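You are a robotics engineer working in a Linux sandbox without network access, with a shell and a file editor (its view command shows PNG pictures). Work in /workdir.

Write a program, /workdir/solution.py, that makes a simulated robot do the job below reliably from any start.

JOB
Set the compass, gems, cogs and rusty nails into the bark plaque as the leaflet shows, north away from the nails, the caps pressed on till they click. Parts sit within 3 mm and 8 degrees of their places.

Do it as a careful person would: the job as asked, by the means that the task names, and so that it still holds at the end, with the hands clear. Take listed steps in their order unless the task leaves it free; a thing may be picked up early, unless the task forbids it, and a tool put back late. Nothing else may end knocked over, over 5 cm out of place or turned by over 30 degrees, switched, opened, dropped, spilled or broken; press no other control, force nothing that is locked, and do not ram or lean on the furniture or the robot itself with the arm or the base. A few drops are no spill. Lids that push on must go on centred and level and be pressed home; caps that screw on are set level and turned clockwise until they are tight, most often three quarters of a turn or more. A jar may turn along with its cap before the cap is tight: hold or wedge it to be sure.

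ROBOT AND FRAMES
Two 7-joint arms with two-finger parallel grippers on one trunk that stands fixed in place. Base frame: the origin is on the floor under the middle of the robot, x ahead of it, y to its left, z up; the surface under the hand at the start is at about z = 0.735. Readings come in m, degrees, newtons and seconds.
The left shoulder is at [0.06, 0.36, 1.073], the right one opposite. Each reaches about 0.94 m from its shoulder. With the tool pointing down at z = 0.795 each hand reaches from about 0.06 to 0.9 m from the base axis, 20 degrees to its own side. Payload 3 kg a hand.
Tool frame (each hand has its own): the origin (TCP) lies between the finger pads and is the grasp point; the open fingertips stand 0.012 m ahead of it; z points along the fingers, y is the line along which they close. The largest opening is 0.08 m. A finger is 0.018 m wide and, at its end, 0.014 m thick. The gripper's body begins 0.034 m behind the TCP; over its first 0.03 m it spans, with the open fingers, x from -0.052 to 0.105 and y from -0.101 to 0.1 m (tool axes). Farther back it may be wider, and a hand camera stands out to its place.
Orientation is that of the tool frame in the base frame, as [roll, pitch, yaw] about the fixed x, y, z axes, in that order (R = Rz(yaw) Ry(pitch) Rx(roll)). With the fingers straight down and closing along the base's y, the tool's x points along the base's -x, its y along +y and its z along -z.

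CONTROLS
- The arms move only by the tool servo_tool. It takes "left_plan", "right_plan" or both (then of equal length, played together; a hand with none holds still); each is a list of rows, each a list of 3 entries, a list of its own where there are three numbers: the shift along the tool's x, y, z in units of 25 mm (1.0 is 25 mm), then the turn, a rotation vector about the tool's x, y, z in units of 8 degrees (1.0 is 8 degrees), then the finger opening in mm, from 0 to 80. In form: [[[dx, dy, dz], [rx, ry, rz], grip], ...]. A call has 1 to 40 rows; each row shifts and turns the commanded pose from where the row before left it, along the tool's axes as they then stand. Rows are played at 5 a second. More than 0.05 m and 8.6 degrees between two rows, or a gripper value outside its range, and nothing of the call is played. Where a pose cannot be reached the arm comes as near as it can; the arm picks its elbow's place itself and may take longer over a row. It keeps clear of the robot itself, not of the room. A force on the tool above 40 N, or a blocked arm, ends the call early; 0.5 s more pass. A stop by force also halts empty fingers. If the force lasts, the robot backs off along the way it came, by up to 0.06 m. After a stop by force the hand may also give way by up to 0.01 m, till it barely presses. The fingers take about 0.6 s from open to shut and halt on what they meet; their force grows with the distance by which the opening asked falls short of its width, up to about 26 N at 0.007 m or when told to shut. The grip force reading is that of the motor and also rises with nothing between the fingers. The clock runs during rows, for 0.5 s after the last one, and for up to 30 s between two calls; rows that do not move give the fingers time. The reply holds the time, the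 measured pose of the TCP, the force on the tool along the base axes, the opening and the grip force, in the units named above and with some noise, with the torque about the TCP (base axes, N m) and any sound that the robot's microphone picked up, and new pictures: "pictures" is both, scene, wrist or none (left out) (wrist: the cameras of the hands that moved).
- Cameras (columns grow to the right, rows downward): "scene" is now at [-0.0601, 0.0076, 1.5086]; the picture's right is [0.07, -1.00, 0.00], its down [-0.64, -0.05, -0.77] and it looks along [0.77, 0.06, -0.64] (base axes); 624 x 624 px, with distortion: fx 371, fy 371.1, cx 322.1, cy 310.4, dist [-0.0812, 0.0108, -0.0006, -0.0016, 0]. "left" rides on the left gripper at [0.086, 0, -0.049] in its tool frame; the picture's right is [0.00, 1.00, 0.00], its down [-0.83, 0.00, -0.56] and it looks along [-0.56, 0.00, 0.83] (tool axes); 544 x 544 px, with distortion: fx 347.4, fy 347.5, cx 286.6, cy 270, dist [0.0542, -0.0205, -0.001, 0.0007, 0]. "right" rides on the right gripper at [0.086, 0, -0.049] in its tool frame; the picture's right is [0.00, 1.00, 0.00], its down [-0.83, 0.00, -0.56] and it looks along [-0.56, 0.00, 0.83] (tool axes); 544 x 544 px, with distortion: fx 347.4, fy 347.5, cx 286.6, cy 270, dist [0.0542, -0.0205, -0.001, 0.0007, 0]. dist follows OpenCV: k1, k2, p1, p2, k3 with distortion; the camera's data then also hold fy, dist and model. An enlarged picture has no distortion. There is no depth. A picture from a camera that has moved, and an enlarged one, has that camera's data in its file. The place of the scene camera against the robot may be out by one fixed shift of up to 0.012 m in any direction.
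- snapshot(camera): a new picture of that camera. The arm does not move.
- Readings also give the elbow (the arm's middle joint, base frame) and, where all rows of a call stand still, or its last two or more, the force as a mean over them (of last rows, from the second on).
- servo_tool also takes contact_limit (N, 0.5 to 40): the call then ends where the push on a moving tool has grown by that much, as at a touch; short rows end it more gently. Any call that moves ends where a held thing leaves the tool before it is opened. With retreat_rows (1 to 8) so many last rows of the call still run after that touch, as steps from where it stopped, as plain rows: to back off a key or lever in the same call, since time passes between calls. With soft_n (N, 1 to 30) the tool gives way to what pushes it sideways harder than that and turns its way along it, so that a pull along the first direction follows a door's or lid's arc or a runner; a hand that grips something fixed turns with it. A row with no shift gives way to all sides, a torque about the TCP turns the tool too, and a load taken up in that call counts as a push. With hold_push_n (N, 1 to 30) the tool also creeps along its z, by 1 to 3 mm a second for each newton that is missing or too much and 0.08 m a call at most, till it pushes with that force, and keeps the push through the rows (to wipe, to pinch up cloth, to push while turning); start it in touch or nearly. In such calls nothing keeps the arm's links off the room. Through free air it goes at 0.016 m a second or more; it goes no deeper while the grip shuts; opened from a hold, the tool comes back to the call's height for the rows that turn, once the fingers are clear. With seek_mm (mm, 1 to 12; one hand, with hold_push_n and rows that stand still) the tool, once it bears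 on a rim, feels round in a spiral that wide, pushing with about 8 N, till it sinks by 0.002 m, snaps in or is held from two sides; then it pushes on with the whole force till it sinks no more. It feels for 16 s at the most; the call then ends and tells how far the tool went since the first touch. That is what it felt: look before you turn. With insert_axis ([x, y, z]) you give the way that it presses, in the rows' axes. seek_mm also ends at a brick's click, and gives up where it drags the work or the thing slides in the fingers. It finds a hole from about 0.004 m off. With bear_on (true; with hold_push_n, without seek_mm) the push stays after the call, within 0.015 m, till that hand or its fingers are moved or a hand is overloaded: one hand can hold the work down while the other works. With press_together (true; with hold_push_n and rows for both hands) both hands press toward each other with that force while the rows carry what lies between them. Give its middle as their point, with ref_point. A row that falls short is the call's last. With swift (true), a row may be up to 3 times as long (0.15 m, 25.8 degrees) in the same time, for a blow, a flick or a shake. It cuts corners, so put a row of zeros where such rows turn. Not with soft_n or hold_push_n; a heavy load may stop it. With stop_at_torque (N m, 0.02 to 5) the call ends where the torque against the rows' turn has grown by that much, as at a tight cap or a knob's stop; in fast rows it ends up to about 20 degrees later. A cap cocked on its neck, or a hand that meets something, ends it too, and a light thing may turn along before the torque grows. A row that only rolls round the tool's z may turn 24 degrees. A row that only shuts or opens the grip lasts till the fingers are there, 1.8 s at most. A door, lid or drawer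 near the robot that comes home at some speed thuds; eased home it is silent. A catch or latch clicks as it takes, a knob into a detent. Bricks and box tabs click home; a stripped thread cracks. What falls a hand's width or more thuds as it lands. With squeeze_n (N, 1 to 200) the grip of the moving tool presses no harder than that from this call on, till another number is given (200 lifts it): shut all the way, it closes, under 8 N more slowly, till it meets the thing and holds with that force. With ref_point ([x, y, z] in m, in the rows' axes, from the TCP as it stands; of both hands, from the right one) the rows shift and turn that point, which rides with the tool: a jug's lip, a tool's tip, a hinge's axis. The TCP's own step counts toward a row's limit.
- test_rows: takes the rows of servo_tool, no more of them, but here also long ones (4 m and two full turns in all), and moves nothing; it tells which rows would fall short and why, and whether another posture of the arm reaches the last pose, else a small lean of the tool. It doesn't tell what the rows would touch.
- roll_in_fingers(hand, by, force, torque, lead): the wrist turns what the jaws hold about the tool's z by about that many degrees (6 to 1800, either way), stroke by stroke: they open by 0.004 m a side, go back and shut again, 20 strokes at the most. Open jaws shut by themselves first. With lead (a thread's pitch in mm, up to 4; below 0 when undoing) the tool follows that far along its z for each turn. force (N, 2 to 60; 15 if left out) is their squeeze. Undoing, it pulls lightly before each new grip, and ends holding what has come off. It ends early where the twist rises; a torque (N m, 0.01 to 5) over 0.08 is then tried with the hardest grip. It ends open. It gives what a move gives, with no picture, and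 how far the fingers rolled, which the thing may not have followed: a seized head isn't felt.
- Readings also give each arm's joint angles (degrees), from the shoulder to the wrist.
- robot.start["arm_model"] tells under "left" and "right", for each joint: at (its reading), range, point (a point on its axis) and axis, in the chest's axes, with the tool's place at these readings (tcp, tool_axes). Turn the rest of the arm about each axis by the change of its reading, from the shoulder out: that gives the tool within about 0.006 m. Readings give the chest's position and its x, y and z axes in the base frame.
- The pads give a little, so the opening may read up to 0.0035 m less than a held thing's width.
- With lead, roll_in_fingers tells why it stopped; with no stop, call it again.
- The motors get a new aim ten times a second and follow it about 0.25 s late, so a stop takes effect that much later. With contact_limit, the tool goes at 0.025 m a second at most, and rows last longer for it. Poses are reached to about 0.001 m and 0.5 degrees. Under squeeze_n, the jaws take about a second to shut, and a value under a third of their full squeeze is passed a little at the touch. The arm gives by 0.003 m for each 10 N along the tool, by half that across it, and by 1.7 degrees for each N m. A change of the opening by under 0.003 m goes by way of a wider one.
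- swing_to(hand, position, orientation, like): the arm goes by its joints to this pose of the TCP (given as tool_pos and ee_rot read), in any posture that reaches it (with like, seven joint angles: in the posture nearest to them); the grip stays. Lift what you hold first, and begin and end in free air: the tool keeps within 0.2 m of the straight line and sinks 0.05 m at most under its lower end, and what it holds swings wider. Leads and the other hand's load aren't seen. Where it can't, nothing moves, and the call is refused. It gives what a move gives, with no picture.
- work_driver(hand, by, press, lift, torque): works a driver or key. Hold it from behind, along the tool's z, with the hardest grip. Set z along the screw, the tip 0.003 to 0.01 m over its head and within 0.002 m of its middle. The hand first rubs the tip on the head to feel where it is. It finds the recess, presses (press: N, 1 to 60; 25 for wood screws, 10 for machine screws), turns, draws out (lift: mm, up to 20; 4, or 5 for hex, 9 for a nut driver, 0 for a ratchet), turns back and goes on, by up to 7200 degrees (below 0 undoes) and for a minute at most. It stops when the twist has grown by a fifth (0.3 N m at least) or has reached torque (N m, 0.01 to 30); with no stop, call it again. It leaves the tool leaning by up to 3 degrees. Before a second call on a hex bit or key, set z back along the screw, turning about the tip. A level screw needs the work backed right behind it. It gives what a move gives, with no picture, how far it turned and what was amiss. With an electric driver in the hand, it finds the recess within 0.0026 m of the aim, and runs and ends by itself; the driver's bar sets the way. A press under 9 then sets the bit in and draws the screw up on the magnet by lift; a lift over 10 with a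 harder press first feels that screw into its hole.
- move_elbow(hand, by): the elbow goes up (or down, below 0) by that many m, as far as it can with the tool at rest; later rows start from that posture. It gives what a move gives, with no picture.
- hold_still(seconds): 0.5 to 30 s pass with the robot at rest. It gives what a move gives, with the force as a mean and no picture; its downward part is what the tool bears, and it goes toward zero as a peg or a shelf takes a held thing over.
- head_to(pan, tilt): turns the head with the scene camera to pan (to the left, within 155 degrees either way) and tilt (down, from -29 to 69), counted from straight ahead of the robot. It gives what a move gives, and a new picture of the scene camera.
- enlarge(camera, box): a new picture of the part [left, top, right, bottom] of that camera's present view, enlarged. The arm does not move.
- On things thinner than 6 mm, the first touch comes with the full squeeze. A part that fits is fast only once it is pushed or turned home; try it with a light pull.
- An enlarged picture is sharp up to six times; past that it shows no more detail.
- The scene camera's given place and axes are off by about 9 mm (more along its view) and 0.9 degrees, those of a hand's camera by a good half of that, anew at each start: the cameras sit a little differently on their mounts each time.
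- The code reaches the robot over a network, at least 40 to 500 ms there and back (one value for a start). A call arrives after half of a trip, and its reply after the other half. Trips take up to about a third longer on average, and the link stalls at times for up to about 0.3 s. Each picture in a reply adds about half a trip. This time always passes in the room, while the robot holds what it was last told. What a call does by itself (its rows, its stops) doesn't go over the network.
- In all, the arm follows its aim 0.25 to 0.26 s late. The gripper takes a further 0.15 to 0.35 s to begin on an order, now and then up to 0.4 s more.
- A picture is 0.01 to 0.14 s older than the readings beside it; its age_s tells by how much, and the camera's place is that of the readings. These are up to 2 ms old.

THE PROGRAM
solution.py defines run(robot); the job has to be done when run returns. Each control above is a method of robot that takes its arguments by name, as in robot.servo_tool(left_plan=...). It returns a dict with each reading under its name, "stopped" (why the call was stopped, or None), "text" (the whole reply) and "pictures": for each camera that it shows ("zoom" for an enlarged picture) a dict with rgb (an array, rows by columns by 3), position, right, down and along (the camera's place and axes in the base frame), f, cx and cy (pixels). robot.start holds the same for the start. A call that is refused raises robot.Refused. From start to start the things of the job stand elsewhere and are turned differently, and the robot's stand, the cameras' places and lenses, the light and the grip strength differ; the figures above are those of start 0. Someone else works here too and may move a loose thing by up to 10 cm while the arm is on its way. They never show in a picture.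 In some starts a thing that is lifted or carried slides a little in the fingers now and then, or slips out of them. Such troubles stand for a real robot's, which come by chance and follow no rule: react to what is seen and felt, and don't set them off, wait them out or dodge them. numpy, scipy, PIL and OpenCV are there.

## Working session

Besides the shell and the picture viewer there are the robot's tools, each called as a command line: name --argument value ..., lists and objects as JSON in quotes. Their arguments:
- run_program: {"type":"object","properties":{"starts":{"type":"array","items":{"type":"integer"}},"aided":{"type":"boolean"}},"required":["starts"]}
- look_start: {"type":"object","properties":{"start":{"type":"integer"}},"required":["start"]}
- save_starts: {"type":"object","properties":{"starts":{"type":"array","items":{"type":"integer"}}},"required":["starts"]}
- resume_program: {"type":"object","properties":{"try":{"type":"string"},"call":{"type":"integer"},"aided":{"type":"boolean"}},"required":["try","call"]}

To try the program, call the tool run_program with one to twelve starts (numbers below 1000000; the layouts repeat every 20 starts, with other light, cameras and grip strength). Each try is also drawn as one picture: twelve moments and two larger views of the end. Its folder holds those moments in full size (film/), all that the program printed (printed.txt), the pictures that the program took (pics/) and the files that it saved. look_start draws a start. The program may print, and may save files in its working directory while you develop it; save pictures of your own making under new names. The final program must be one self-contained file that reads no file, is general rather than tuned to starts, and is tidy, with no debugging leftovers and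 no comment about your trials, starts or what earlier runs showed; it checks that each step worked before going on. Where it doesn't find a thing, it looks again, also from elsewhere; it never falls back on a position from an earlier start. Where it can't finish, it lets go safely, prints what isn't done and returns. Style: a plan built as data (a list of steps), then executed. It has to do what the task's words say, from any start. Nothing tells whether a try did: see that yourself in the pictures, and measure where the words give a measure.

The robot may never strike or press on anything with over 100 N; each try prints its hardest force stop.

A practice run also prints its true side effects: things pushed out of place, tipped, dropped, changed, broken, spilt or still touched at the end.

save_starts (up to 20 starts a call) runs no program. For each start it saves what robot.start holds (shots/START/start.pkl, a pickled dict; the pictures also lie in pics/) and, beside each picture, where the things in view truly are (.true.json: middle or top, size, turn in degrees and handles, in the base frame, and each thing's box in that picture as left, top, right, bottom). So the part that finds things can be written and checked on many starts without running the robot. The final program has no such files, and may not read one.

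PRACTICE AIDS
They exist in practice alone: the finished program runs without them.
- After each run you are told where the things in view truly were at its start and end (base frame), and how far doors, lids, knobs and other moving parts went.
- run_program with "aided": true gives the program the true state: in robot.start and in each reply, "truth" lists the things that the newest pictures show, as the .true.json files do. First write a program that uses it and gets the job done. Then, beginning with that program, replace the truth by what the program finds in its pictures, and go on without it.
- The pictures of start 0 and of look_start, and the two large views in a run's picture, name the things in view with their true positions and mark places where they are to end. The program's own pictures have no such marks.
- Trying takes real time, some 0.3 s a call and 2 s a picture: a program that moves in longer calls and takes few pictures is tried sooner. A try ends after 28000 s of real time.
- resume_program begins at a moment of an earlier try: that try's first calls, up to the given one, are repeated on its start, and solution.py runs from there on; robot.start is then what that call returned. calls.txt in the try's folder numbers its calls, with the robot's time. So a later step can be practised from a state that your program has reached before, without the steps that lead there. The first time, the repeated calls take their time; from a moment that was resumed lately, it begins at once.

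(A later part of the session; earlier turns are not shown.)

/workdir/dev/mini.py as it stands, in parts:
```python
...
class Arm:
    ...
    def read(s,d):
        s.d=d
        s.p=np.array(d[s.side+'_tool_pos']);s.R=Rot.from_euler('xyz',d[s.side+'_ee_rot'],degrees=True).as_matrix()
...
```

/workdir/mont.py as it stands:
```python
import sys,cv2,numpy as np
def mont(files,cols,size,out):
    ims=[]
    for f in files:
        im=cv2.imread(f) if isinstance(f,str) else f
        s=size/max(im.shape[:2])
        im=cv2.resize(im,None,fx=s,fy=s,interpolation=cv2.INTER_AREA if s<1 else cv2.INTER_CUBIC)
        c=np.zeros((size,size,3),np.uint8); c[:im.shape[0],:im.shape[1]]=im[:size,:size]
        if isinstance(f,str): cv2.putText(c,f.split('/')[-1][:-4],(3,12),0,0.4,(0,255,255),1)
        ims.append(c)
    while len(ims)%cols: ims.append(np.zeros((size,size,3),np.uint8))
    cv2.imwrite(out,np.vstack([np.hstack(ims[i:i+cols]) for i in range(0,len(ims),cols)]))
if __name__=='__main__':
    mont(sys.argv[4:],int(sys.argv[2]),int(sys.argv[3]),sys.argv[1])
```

```bash
cd /workdir; python3 - <<'E'
import re
L=open('runs/008_start5/printed.txt').read().split('\n')
for i,l in enumerate(L):
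    if l.startswith(('left','right')) and 'None []' in l and not L[i+1].startswith('{'): continue
    l=re.sub(r"'size': \[.*?\], |'foot.*?}|'name': |None \[\]|'centre': ","",l); l=re.sub(r"\] \[[-0-9. ]*\] F","] F",l)
    print(l[:260].rstrip())
E
```

```text
===== bezel
right t 10.2 p [ 0.5845 -0.3077  0.8801] err [ 0.5 -1.7  0.1] F [0.1, 0.0, -0.7] w 0.0699 0.1
{'brass bezel', [0.584, -0.306, 0.759], 'yaw': -25.0, 'tilt': 0,
right t 22.6 p [0.6932 0.0102 0.8078] err [-0.7 -2.3 -0.4] F [0.2, 0.3, -1.1] w 0.0532 37.5
{'brass bezel', [0.694, 0.01, 0.799], 'yaw': -25.0, 'tilt': 0,
["stopped in row 13 (right hand): the force on the tool changed by as much as was asked; the commanded pose now lies on the row's line, as far along as the tool got"]
right t 26.8 p [0.6937 0.0125 0.7874] err [-0.2  0.   4.2] F [0.1, 0.3, -0.3] w 0.0532 37.7 stopped in row 13 (right hand): the force on the tool changed by as much as was asked; the commanded pose now lies on the row's line, as far along as the tool got []
{'brass bezel', [0.694, 0.012, 0.778], 'yaw': -25.0, 'tilt': 0,
right t 30.3 p [0.6943 0.012  0.8567] err [ 0.6 -0.5 -0.7] F [0.5, -0.1, 0.1] w 0.0587 0.0
{'brass bezel', [0.694, 0.013, 0.776], 'yaw': -25.0, 'tilt': 0,  [0.694 0.013 0.77 ]
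===== teal
right t 33.5 p [ 0.4819 -0.0778  0.8794] err [ 0.9 -0.8 -0.6] F [-0.3, -0.2, 0.3] w 0.038 0.0
{'teal resin gem', [0.481, -0.077, 0.762], 'yaw': 95.0, 'tilt': 0,
right t 46.6 p [0.6772 0.0615 0.8064] err [-1.2 -1.5 -1.9] F [0.7, -0.9, 1.0] w 0.0204 38.0
{'teal resin gem', [0.677, 0.06, 0.799], 'yaw': -174.0, 'tilt': 0,
["stopped in row 13 (right hand): the force on the tool changed by as much as was asked; the commanded pose now lies on the row's line, as far along as the tool got"]
right t 50.7 p [0.6784 0.0629 0.7873] err [ 0.  -0.1  4. ] F [-0.4, 0.2, -0.3] w 0.0204 38.0 stopped in row 13 (right hand): the force on the tool changed by as much as was asked; the commanded pose now lies on the row's line, as far along as the tool got []
{'teal resin gem', [0.678, 0.062, 0.78], 'yaw': -174.0, 'tilt': 0,
right t 54.3 p [0.6771 0.0613 0.8573] err [-1.3 -1.6  0. ] F [0.0, 0.8, -0.3] w 0.0265 0.1
{'teal resin gem', [0.68, 0.062, 0.779], 'yaw': -174.0, 'tilt': 0,  [0.68  0.062 0.77 ]
===== orange
right t 58.5 p [ 0.7563 -0.1695  0.8806] err [1.3 0.5 0.6] F [-0.5, -0.1, -0.2] w 0.0384 0.0
{'orange resin gem', [0.755, -0.17, 0.762], 'yaw': 169.0, 'tilt': 0,
right t 70.2 p [ 0.6496 -0.0133  0.8099] err [-0.4  1.9 -0. ] F [-1.3, 0.2, 0.4] w 0.0207 37.4
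{'orange resin gem', [0.65, -0.013, 0.801], 'yaw': -170.0, 'tilt': 0,
["stopped in row 13 (right hand): the force on the tool changed by as much as was asked; the commanded pose now lies on the row's line, as far along as the tool got"]
right t 74.2 p [ 0.6504 -0.015   0.788 ] err [0.4 0.2 3.1] F [0.1, -1.0, 0.1] w 0.0207 38.1 stopped in row 13 (right hand): the force on the tool changed by as much as was asked; the commanded pose now lies on the row's line, as far along as the tool got []
{'orange resin gem', [0.65, -0.015, 0.779], 'yaw': -170.0, 'tilt': 0,
right t 77.6 p [ 0.6512 -0.0144  0.8558] err [ 0.8  0.6 -2.2] F [0.8, 0.9, 0.9] w 0.0267 0.1
{'orange resin gem', [0.65, -0.015, 0.779], 'yaw': -170.0, 'tilt': 0,  [ 0.65  -0.016  0.77 ]
===== compass
right t 81.8 p [ 0.6822 -0.1707  0.8798] err [-0.8  0.3 -0.2] F [0.8, -0.4, 0.6] w 0.0608 0.1
{'large compass', [0.683, -0.171, 0.761], 'yaw': 19.0, 'tilt': 0,
right t 95.0 p [0.6953 0.0128 0.815 ] err [-0.6 -0.2  0.1] F [0.5, 0.0, -0.5] w 0.0437 37.9
{'large compass', [0.693, 0.013, 0.803], 'yaw': -90.0, 'tilt': 0,
["stopped in row 12 (right hand): the force on the tool changed by as much as was asked; the commanded pose now lies on the row's line, as far along as the tool got"]
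right t 98.8 p [0.6954 0.0124 0.796 ] err [-0.5 -0.6  6.1] F [-0.1, 0.3, 0.7] w 0.0437 38.2 stopped in row 12 (right hand): the force on the tool changed by as much as was asked; the commanded pose now lies on the row's line, as far along as the tool got []
{'large compass', [0.694, 0.012, 0.784], 'yaw': -90.0, 'tilt': 0,
['the right tool went since the first touch: [0.0005, 0.0036, 0.0001]', 'stopped in row 6 (right hand): it sank and bears again, or is held from two sides; the commanded pose is now the measured one']
right t 107.2 p [0.6961 0.0162 0.7958] err [ 0.7  3.8 -0.2] F [0.0, -1.8, 0.1] w 0.0437 38.0 stopped in row 6 (right hand): it sank and bears again, or is held from two sides; the commanded pose is now the measured one []
{'large compass', [0.694, 0.016, 0.784], 'yaw': -89.0, 'tilt': 0,
right t 110.5 p [0.6946 0.0166 0.8659] err [-1.5  0.4  0.1] F [0.3, -0.2, -0.5] w 0.05 0.1
{'large compass', [0.694, 0.016, 0.784], 'yaw': -89.0, 'tilt': 0,  [0.694 0.013 0.773]
===== large brass
right t 114.3 p [ 0.4773 -0.1566  0.8806] err [-2.7  0.4  0.6] F [1.3, -0.1, 0.0] w 0.0587 0.1
{'large brass cog', [0.48, -0.157, 0.757], 'yaw': 78.0, 'tilt': 0,
right t 127.0 p [0.6266 0.055  0.8074] err [-2.1  1.  -2.2] F [-0.3, -0.2, -0.6] w 0.0403 37.6
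{'large brass cog', [0.627, 0.055, 0.799], 'yaw': 78.0, 'tilt': 0,
["stopped in row 12 (right hand): the force on the tool changed by as much as was asked; the commanded pose now lies on the row's line, as far along as the tool got"]
right t 130.9 p [0.6285 0.0544 0.7885] err [-0.2  0.4  3.9] F [1.9, -0.2, -0.5] w 0.0403 38.0 stopped in row 12 (right hand): the force on the tool changed by as much as was asked; the commanded pose now lies on the row's line, as far along as the tool got []
{'large brass cog', [0.629, 0.054, 0.78], 'yaw': 78.0, 'tilt': 0,
right t 134.4 p [0.6279 0.057  0.859 ] err [-0.6  2.6  0.5] F [-0.1, 0.1, 0.0] w 0.0463 0.1
{'large brass cog', [0.629, 0.054, 0.779], 'yaw': 78.0, 'tilt': 0,  [0.63  0.053 0.775]
===== copper
right t 137.0 p [ 0.6885 -0.0817  0.8803] err [1.5 0.3 0.3] F [-0.4, 0.0, 0.6] w 0.0493 0.0
{'medium copper cog', [0.687, -0.082, 0.757], 'yaw': -92.0, 'tilt': 0,
right t 148.7 p [0.6222 0.0136 0.8125] err [1.5 0.6 0.1] F [-0.4, 0.4, -1.1] w 0.0305 37.4
{'medium copper cog', [0.622, 0.014, 0.801], 'yaw': -92.0, 'tilt': 0,
["stopped in row 13 (right hand): the force on the tool changed by as much as was asked; the commanded pose now lies on the row's line, as far along as the tool got"]
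right t 153.4 p [0.6207 0.0134 0.7904] err [0.  0.4 3. ] F [-0.4, 0.2, 0.1] w 0.0305 37.7 stopped in row 13 (right hand): the force on the tool changed by as much as was asked; the commanded pose now lies on the row's line, as far along as the tool got []
{'medium copper cog', [0.621, 0.014, 0.779], 'yaw': -92.0, 'tilt': 0,
right t 156.8 p [0.621  0.0133 0.8608] err [ 0.3 -0.1  0.4] F [0.0, -0.5, 0.3] w 0.036 0.2
{'medium copper cog', [0.621, 0.014, 0.779], 'yaw': -92.0, 'tilt': 0,  [0.621  0.0135 0.775 ]
===== small steel
right t 161.0 p [ 0.5084 -0.2739  0.8799] err [ 1.4  0.1 -0.1] F [-0.1, 0.3, 1.0] w 0.0415 0.0
{'small steel cog', [0.507, -0.274, 0.757], 'yaw': -33.0, 'tilt': 0,
right t 174.0 p [ 0.6069 -0.0122  0.8103] err [-0.8 -0.   1. ] F [-0.4, 0.1, -0.6] w 0.0232 38.2
{'small steel cog', [0.606, -0.014, 0.802], 'yaw': 25.0, 'tilt': 0,
["stopped in row 5 (right hand): the force on the tool changed by as much as was asked; the commanded pose now lies on the row's line, as far along as the tool got"]
right t 176.5 p [ 0.6074 -0.0125  0.8039] err [-0.3 -0.3 19.6] F [-0.7, 0.2, 0.5] w 0.0232 37.9 stopped in row 5 (right hand): the force on the tool changed by as much as was asked; the commanded pose now lies on the row's line, as far along as the tool got []
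{'small steel cog', [0.606, -0.015, 0.795], 'yaw': 25.0, 'tilt': 0,
['the right tool went since the first touch: [-0.0015, 0.0024, -0.0164]', 'stopped in row 6 (right hand): it sank and bears again, or is held from two sides; the commanded pose is now the measured one']
right t 182.5 p [ 0.6058 -0.0103  0.7875] err [ -1.6   2.2 -16.4] F [-0.8, -0.1, 1.7] w 0.0232 37.8 stopped in row 6 (right hand): it sank and bears again, or is held from two sides; the commanded pose is now the measured one []
{'small steel cog', [0.604, -0.013, 0.779], 'yaw': 25.0, 'tilt': 0,
right t 185.9 p [ 0.6056 -0.0114  0.8565] err [-0.2 -1.1 -1. ] F [-0.8, 0.7, 1.1] w 0.0289 0.1
{'small steel cog', [0.604, -0.013, 0.779], 'yaw': 25.0, 'tilt': 0,  [ 0.605  -0.0135  0.775 ]
===== cap
left t 191.9 p [0.5111 0.2374 0.8777] err [ 0.1  0.4 -2.3] F [0.6, 0.4, -0.1] w 0.0305 0.1
{'black dome cap', [0.511, 0.237, 0.76], 'yaw': 107.0, 'tilt': 0,
left t 203.8 p [0.6302 0.0557 0.8161] err [-0.4  2.1 -1.2] F [-0.6, -0.4, -0.7] w 0.0137 37.5
{'black dome cap', [0.629, 0.056, 0.81], 'yaw': 106.0, 'tilt': 1,
["stopped in row 12 (left hand): the force on the tool changed by as much as was asked; the commanded pose now lies on the row's line, as far along as the tool got"]
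left t 207.6 p [0.6304 0.054  0.7969] err [-0.2  0.4  4.6] F [1.1, 0.8, 1.2] w 0.0137 37.9 stopped in row 12 (left hand): the force on the tool changed by as much as was asked; the commanded pose now lies on the row's line, as far along as the tool got []
{'black dome cap', [0.629, 0.054, 0.791], 'yaw': 106.0, 'tilt': 1,
left t 209.7 p [0.6307 0.0537 0.7967] err [ 0.3 -0.3 -0.2] F [-1.6, 0.9, 6.8] w 0.0137 38.2
{'black dome cap', [0.63, 0.054, 0.791], 'yaw': 106.0, 'tilt': 0,
['heard: snap']
left t 211.7 p [0.6303 0.0539 0.7956] err [-0.4  0.2 -1.1] F [-6.0, 3.9, 10.6] w 0.0137 38.0 None [('heard', 'snap')]
{'black dome cap', [0.629, 0.054, 0.79], 'yaw': 106.0, 'tilt': 0,
left t 213.8 p [0.6305 0.0538 0.7956] err [ 0.2 -0.1  0. ] F [-6.8, 4.8, 16.2] w 0.0137 38.0
{'black dome cap', [0.63, 0.054, 0.79], 'yaw': 106.0, 'tilt': 0,
left t 216.0 p [0.631  0.0535 0.7952] err [ 0.5 -0.3 -0.4] F [-7.2, 5.8, 23.5] w 0.0137 38.0
{'black dome cap', [0.63, 0.053, 0.79], 'yaw': 107.0, 'tilt': 0,
left t 220.1 p [0.6308 0.0522 0.8528] err [ -0.2  -1.3 -12.4] F [1.3, -0.1, 0.9] w 0.0196 0.2
{'black dome cap', [0.63, 0.054, 0.79], 'yaw': 107.0, 'tilt': 0,  [0.63  0.053 0.783]
===== cap
left t 223.7 p [0.5341 0.3523 0.8691] err [  0.1   3.3 -10.9] F [0.8, 0.4, 0.2] w 0.0306 0.1
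{'black dome cap', [0.534, 0.349, 0.76], 'yaw': -44.0, 'tilt': 0,
["stopped in row 1 (left hand): the force on the tool changed by as much as was asked; the commanded pose now lies on the row's line, as far along as the tool got"]
left t 227.2 p [0.5323 0.3504 0.7856] err [-1.7  1.4 18.6] F [-0.8, -0.5, 2.2] w 0.0306 0.1 stopped in row 1 (left hand): the force on the tool changed by as much as was asked; the commanded pose now lies on the row's line, as far along as the tool got []
left t 235.7 p [0.6185 0.0145 0.8393] err [-0.9 -0.4  1.6] F [-0.3, -0.5, -0.6] w 0.0002 28.8
{'black dome cap', [0.63, 0.054, 0.79], 'yaw': 107.0, 'tilt': 0,
left t 239.8 p [0.6204 0.0136 0.8146] err [ 1.  -1.3  1.9] F [0.2, 0.4, 0.2] w 0.0002 29.1
{'black dome cap', [0.63, 0.054, 0.79], 'yaw': 107.0, 'tilt': 0,
left t 241.8 p [0.6203 0.0129 0.8037] err [ 0.9 -2.  -9. ] F [-2.1, 1.1, 6.9] w 0.0002 29.5
{'black dome cap', [0.63, 0.054, 0.79], 'yaw': 107.0, 'tilt': 0,
left t 243.9 p [0.6204 0.0128 0.8036] err [ 0.1 -0.1 -0.1] F [-2.0, 2.4, 11.9] w 0.0002 29.3
{'black dome cap', [0.63, 0.054, 0.79], 'yaw': 107.0, 'tilt': 0,
left t 246.0 p [0.621  0.0125 0.8036] err [ 0.6 -0.3  0. ] F [-4.2, 4.2, 17.3] w 0.0002 29.1
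{'black dome cap', [0.63, 0.053, 0.79], 'yaw': 107.0, 'tilt': 0,
left t 248.2 p [0.6214 0.0122 0.8035] err [ 0.4 -0.3 -0.1] F [-6.6, 4.5, 25.5] w 0.0002 28.9
{'black dome cap', [0.63, 0.053, 0.79], 'yaw': 107.0, 'tilt': 0,
left t 252.6 p [0.6196 0.0135 0.8598] err [ -1.8   1.3 -13.7] F [0.1, -0.3, 0.4] w 0.0058 0.1
{'black dome cap', [0.63, 0.054, 0.79], 'yaw': 107.0, 'tilt': 0,  [0.621  0.0135 0.783 ]
===== cap
left t 255.8 p [0.4363 0.1774 0.868 ] err [ -2.7   2.4 -12. ] F [-1.2, 0.0, -0.8] w 0.031 0.1
{'black dome cap', [0.439, 0.175, 0.742], 'yaw': 43.0, 'tilt': 0,
["stopped in row 1 (left hand): the force on the tool changed by as much as was asked; the commanded pose now lies on the row's line, as far along as the tool got"]
left t 259.8 p [0.4358 0.1785 0.7474] err [-3.2  3.5 -1.6] F [-0.6, 0.1, 1.4] w 0.031 0.0 stopped in row 1 (left hand): the force on the tool changed by as much as was asked; the commanded pose now lies on the row's line, as far along as the tool got []
left t 268.3 p [ 0.6005 -0.0149  0.8175] err [-0.  -2.7 -0.8] F [0.0, 0.0, 0.2] w 0.0143 38.4
{'black dome cap', [0.603, -0.013, 0.811], 'yaw': 73.0, 'tilt': 0,
["stopped in row 13 (left hand): the force on the tool changed by as much as was asked; the commanded pose now lies on the row's line, as far along as the tool got"]
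left t 272.3 p [ 0.602  -0.0148  0.7977] err [ 1.5 -2.6  4.4] F [0.7, 0.8, 1.2] w 0.0143 37.9 stopped in row 13 (left hand): the force on the tool changed by as much as was asked; the commanded pose now lies on the row's line, as far along as the tool got []
{'black dome cap', [0.605, -0.013, 0.791], 'yaw': 73.0, 'tilt': 0,
left t 274.3 p [ 0.6025 -0.015   0.7976] err [ 0.5 -0.2 -0.1] F [-1.2, 1.4, 5.9] w 0.0143 38.0
{'black dome cap', [0.605, -0.013, 0.791], 'yaw': 73.0, 'tilt': 0,
['heard: snap']
left t 276.4 p [ 0.6025 -0.0148  0.7966] err [ 0.   0.2 -1. ] F [-4.0, 3.4, 12.5] w 0.0143 38.1 None [('heard', 'snap')]
{'black dome cap', [0.605, -0.013, 0.79], 'yaw': 73.0, 'tilt': 0,
left t 278.5 p [ 0.6027 -0.015   0.7966] err [ 0.2 -0.2  0. ] F [-6.2, 6.3, 21.3] w 0.0143 38.0
{'black dome cap', [0.606, -0.013, 0.79], 'yaw': 73.0, 'tilt': 0,
left t 280.6 p [ 0.6033 -0.0151  0.7952] err [ 0.6 -0.1 -1.4] F [-6.5, 7.3, 25.0] w 0.0143 38.0
{'black dome cap', [0.606, -0.014, 0.79], 'yaw': 73.0, 'tilt': 0,
left t 284.7 p [ 0.6033 -0.0142  0.855 ] err [  0.    0.9 -10.2] F [0.1, -0.7, -1.5] w 0.0201 0.1
{'black dome cap', [0.606, -0.013, 0.79], 'yaw': 73.0, 'tilt': 0,  [ 0.605  -0.0135  0.783 ]
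===== nail
left t 289.7 p [0.602  0.2251 0.8665] err [  0.    0.1 -13.5] F [0.0, 0.4, 0.8] w 0.0245 0.0
{'long rusty nail', [0.602, 0.225, 0.768], 'yaw': -90.0, 'tilt': 0,
["stopped in row 1 (left hand): the force on the tool changed by as much as was asked; the commanded pose now lies on the row's line, as far along as the tool got"]
left t 293.8 p [0.5996 0.2264 0.7653] err [ -2.4   1.4 -12.2] F [-0.4, 0.4, 0.6] w 0.0242 0.0 stopped in row 1 (left hand): the force on the tool changed by as much as was asked; the commanded pose now lies on the row's line, as far along as the tool got []
left t 302.0 p [0.5502 0.0238 0.7944] err [ 0.8 -2.5 -0.7] F [-0.7, -0.8, -0.6] w 0.0047 38.4
{'long rusty nail', [0.55, 0.023, 0.797], 'yaw': -90.0, 'tilt': 3,
["stopped in row 7 (left hand): the force on the tool changed by as much as was asked; the commanded pose now lies on the row's line, as far along as the tool got"]
left t 304.8 p [0.5506 0.0249 0.7872] err [ 1.2 -1.4 17.1] F [0.7, -0.2, -0.4] w 0.0047 38.1 stopped in row 7 (left hand): the force on the tool changed by as much as was asked; the commanded pose now lies on the row's line, as far along as the tool got []
{'long rusty nail', [0.551, 0.024, 0.79], 'yaw': -90.0, 'tilt': 3,
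left t 308.2 p [0.5498 0.0255 0.8578] err [-0.8  0.6  0.6] F [0.1, 0.0, -0.3] w 0.0109 0.1
{'long rusty nail', [0.551, 0.024, 0.775], 'yaw': -90.0, 'tilt': 0,  [0.551 0.025 0.772]
333.45301628112793
```

```bash
cd /workdir/runs/008_start5/pics; F=($(ls *zoom.png)); python3 /workdir/mont.py /workdir/pics/a.png 2 700 ${F[@]:0:2};  python3 /workdir/mont.py /workdir/pics/b.png 6 320 ${F[@]:2:24}
```

```text
(no output)
```

View /workdir/pics/a.png

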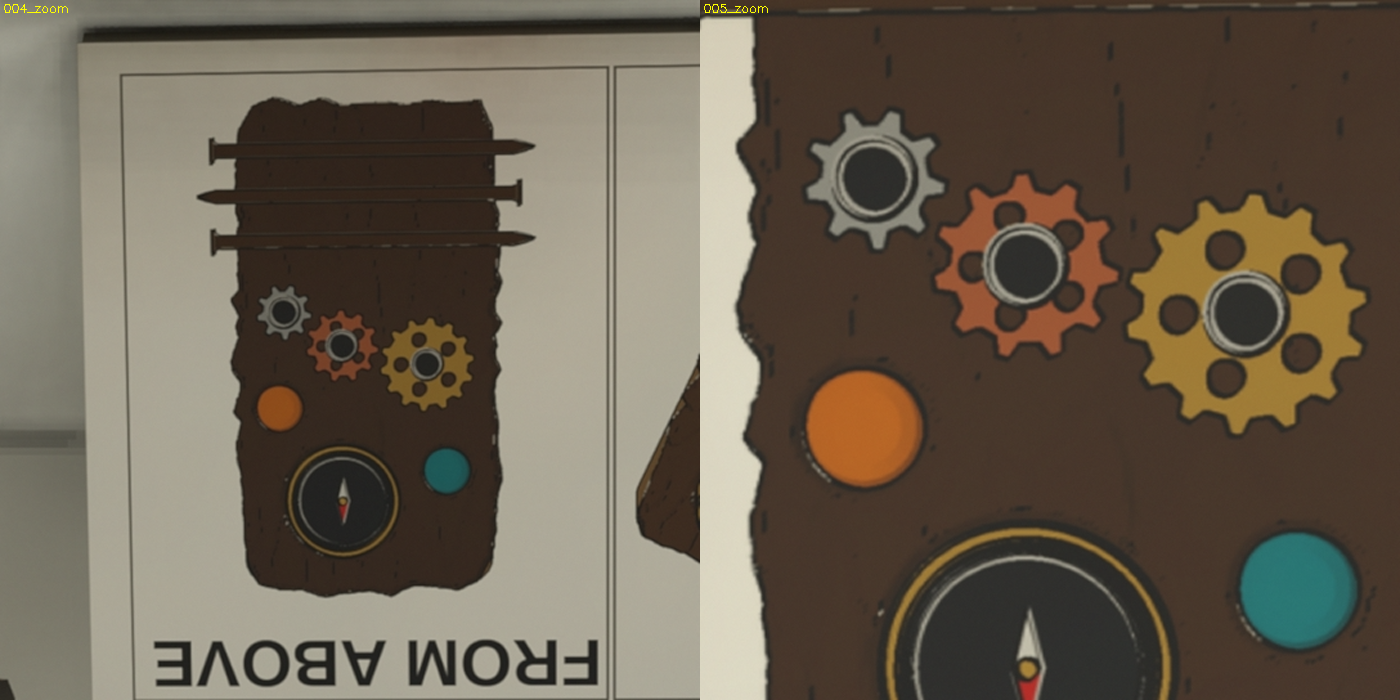

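View /workdir/pics/b.png

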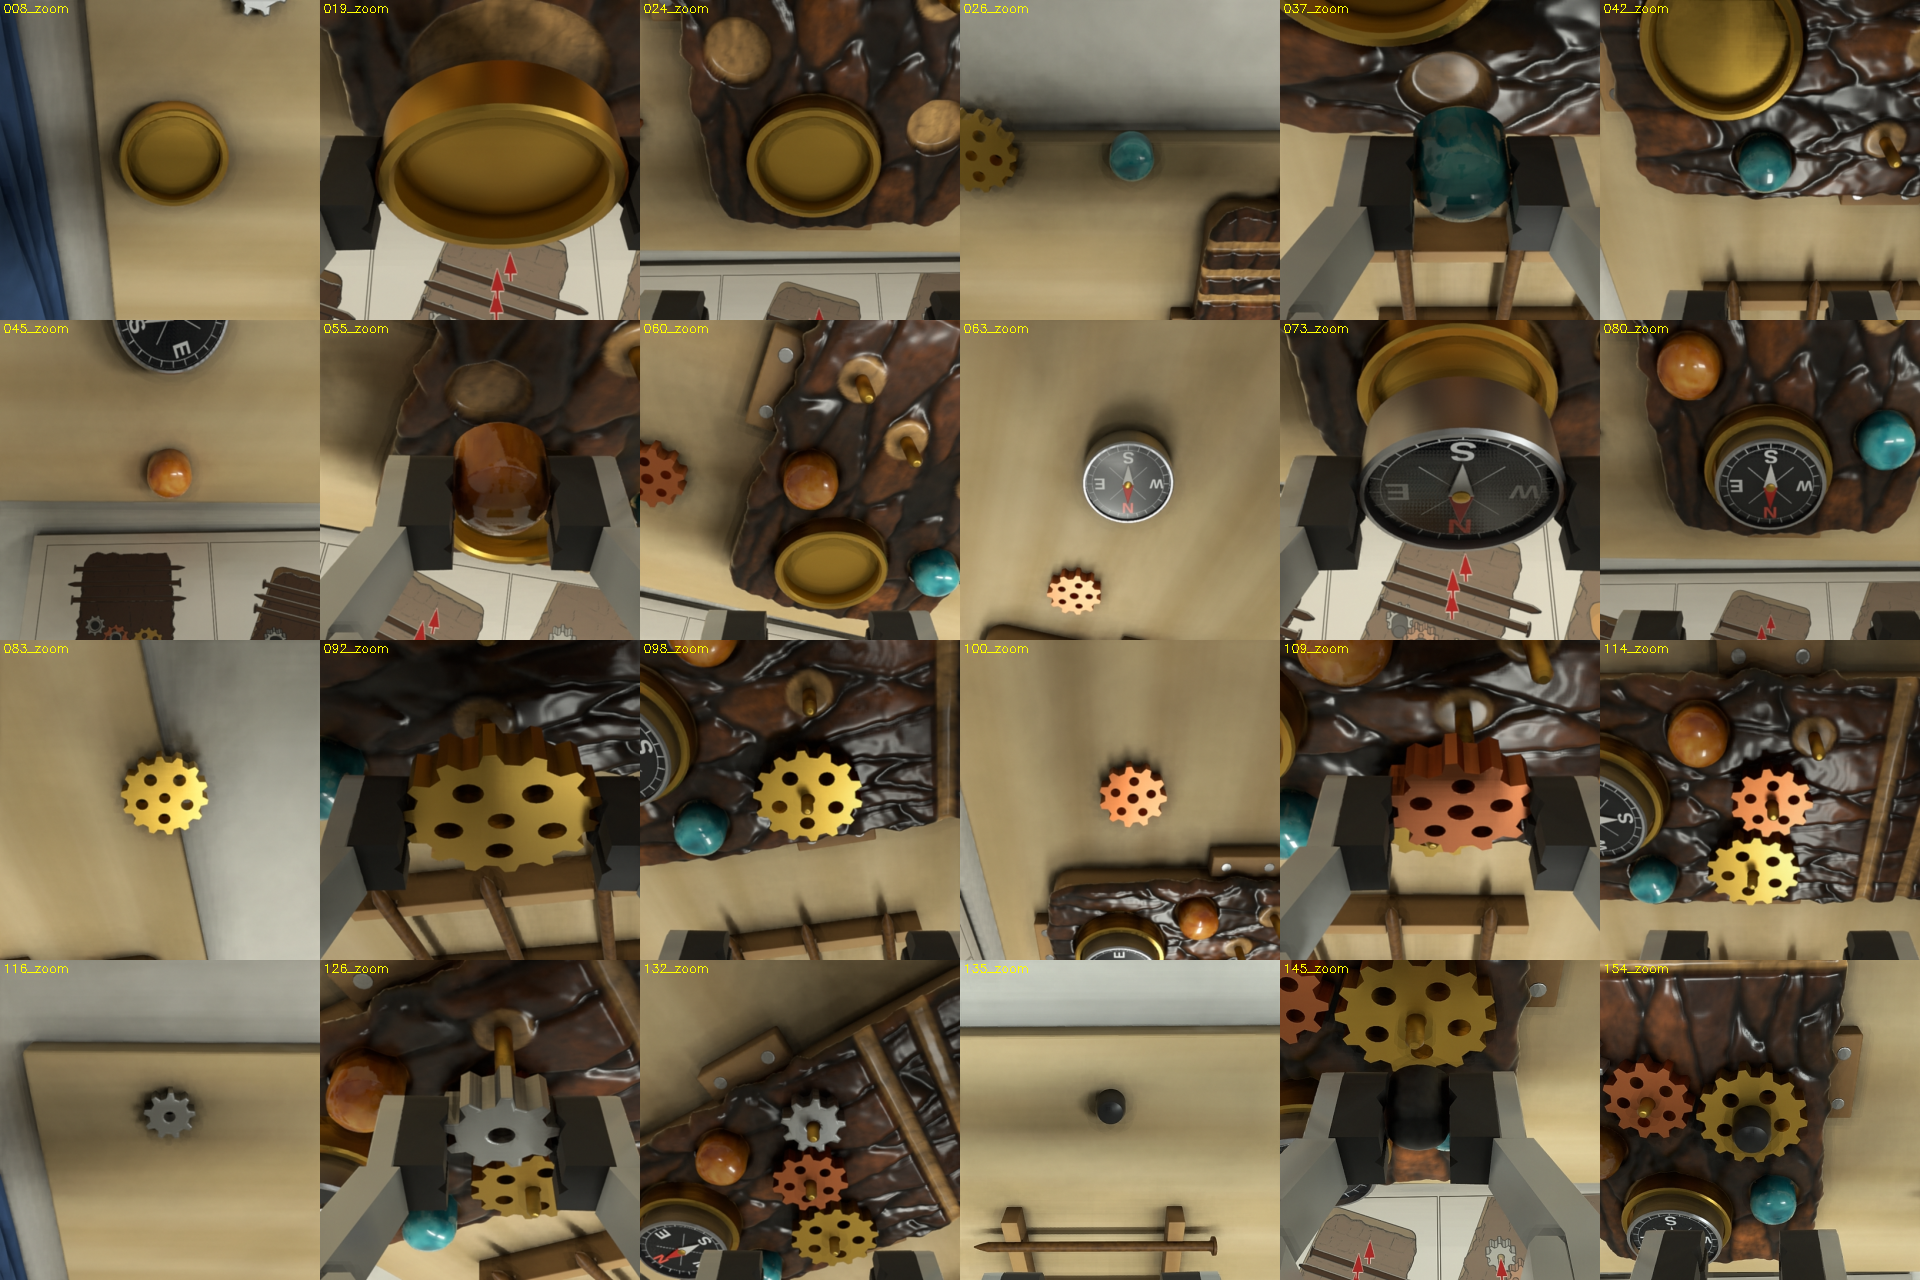

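```bash
cd /workdir; cat > dev/meas.py <<'E'
import pickle,numpy as np,cv2
LOG=pickle.load(open('runs/004_start1/log.pkl','rb'))+pickle.load(open('runs/008_start5/log.pkl','rb'))
def ortho(c,ctr,half,res=0.0001):
    g=np.arange(-half,half,res);gx,gy=np.meshgrid(g,g)   # col=x,row=y
    X=np.stack([gx+ctr[0],gy+ctr[1],gx*0+ctr[2]],-1)-c['position'];z=X@c['along']
    return cv2.remap(c['rgb'],np.float32(X@c['right']/z*c['f']+c['cx']),np.float32(X@c['down']/z*c['f']+c['cy']),cv2.INTER_CUBIC)
def cog(im,mask,yaw,name):
    cs,h=cv2.findContours(mask.astype(np.uint8),cv2.RETR_CCOMP,cv2.CHAIN_APPROX_NONE)
    k=max(range(len(cs)),key=lambda i:cv2.contourArea(cs[i]));m=cv2.moments(cs[k]);c=np.array([m['m10'],m['m01']])/m['m00']
    p=cs[k][:,0]-c;r=np.hypot(*p.T)/10;a=np.degrees(np.arctan2(p[:,1],p[:,0]))-yaw
    n=max(range(7,18),key=lambda n:abs(((r-r.mean())*np.exp(1j*np.radians(a)*n)).sum()))
    ph=np.angle(((r-r.mean())*np.exp(1j*np.radians(a)*n)).sum())/2/np.pi
    f=(a*n/360-ph+0.5)%1
    print(name,'teeth',n,'phase',round(ph,3),[round(float(np.median(r[(f>=i/20)&(f<(i+1)/20)])),1) for i in range(20)])
    for i,cc in enumerate(cs):
        if h[0][i][3]==k and cv2.contourArea(cc)>500:
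            (x,y),(A,B),_=cv2.fitEllipse(cc);q=np.array([x,y])-c;print('   hole r',round(np.hypot(*q)/10,2),'ang',round((np.degrees(np.arctan2(q[1],q[0]))-yaw)%72,1),'d',round(A/10,2),round(B/10,2))
G=lambda t:[l[3]['pictures']['zoom'] for l in LOG if l[0]==t]
im=ortho(G('small steel')[0],[0.622,-0.287,0.761],0.028);cog(im,im[...,2]>170,66,'small')
im=ortho(G('copper')[0],[0.446,-0.15,0.743],0.03);cog(im,im[...,0].astype(int)-im[...,2]>70,160,'copper')
im=ortho(G('large brass before')[0],[0.48,-0.157,0.761],0.035);cog(im,im[...,0]>185,78,'large')
# leaflet
im=cv2.imread('runs/008_start5/pics/004_zoom.png');s=544/700
src=np.float32([(427,364),(342,346.5),(284,312),(280,409),(447,470),(343,501),(360,241),(360,195),(360,149)])*s
dst=np.float32([(8,28),(-1,-11.5),(-17,-38.5),(28,-41),(58,37),(72,-12)])
fr=np.float32([(121,74),(608,67)])
c=G('leaf')[0]
from scipy.optimize import least_squares
from scipy.spatial.transform import Rotation as Rot
def pr(x,P):
    q=np.c_[P[:,1],P[:,0],P[:,0]*0]@Rot.from_rotvec(x[:3]).as_matrix().T+x[3:];return q[:,:2]/q[:,2:]*c['f']+[c['cx'],c['cy']]
r=least_squares(lambda x:(pr(x,dst)-src[:6]).ravel(),[0,0,0,0,0,400]);print(r.x,r.fun.round(1))
gx,gy=np.meshgrid(np.arange(130,-130,-.25),np.arange(90,-90,-.25),indexing='ij');uv=pr(r.x,np.c_[gx.ravel(),gy.ravel()]).reshape(*gx.shape,2).astype(np.float32)
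o=cv2.remap(im,uv[...,0],uv[...,1],cv2.INTER_CUBIC)
d=o.mean(2)<95
for x in list(range(-44,-104,-3))+[-30,90]:
    w=np.where(d[int((130-x)*4)])[0];print(x,90-w.min()/4,90-w.max()/4,end=' | ')
E
python3 dev/meas.py
```

```text
small teeth 9 phase 0.301 [10.0, 10.0, 9.9, 10.1, 10.3, 10.6, 10.9, 11.7, 12.6, 12.8, 12.7, 12.7, 11.7, 10.8, 10.4, 10.4, 9.9, 9.8, 9.9, 9.9]
   hole r 0.1 ang 37.1 d 7.15 7.39
copper teeth 11 phase 0.305 [14.5, 14.5, 14.5, 14.6, 15.0, 15.8, 16.7, 17.5, 17.6, 17.6, 17.6, 17.6, 17.5, 16.7, 15.8, 15.0, 14.6, 14.5, 14.5, 14.5]
   hole r 9.63 ang 0.0 d 5.09 5.12
   hole r 9.67 ang 0.6 d 5.08 5.11
   hole r 9.7 ang 71.6 d 5.1 5.11
   hole r 0.09 ang 52.0 d 6.04 6.06
   hole r 9.78 ang 0.7 d 5.12 5.19
   hole r 9.81 ang 71.9 d 5.16 5.24
large teeth 15 phase -0.071 [18.0, 18.4, 18.6, 18.3, 20.0, 20.7, 21.1, 20.5, 20.6, 21.0, 21.0, 20.6, 20.9, 20.2, 19.6, 19.4, 19.0, 19.1, 19.1, 18.5]
   hole r 10.63 ang 63.8 d 6.55 6.56
   hole r 10.33 ang 5.4 d 6.47 6.48
   hole r 13.19 ang 62.9 d 6.8 6.86
   hole r 2.14 ang 5.9 d 6.0 6.02
   hole r 12.72 ang 9.0 d 6.57 6.6
[ 5.22876149e-02 -1.89332421e-02 -1.20904201e-02  6.47279053e+00
 -1.35653602e+00  4.37857024e+02] [ 0.   0.2  0.2 -0.4 -0.2  0.3 -0.1 -0.1 -0.1 -0.   0.1  0.1]
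-44 62.5 -71.75 | -47 69.25 -72.0 | -50 78.0 -72.0 | -53 71.75 -72.0 | -56 61.5 -70.75 | -59 61.5 -59.0 | -62 61.75 -59.75 | -65 60.75 -60.5 | -68 72.5 -71.25 | -71 72.5 -77.75 | -74 72.5 -69.75 | -77 72.5 -60.25 | -80 59.75 -60.25 | -83 59.75 -59.75 | -86 59.75 -71.75 | -89 69.0 -72.0 | -92 78.0 -71.75 | -95 73.25 -71.75 | -98 59.0 -59.0 | -101 59.0 -58.5 | -30 63.0 -59.5 | 90 59.25 -59.0 | 
```

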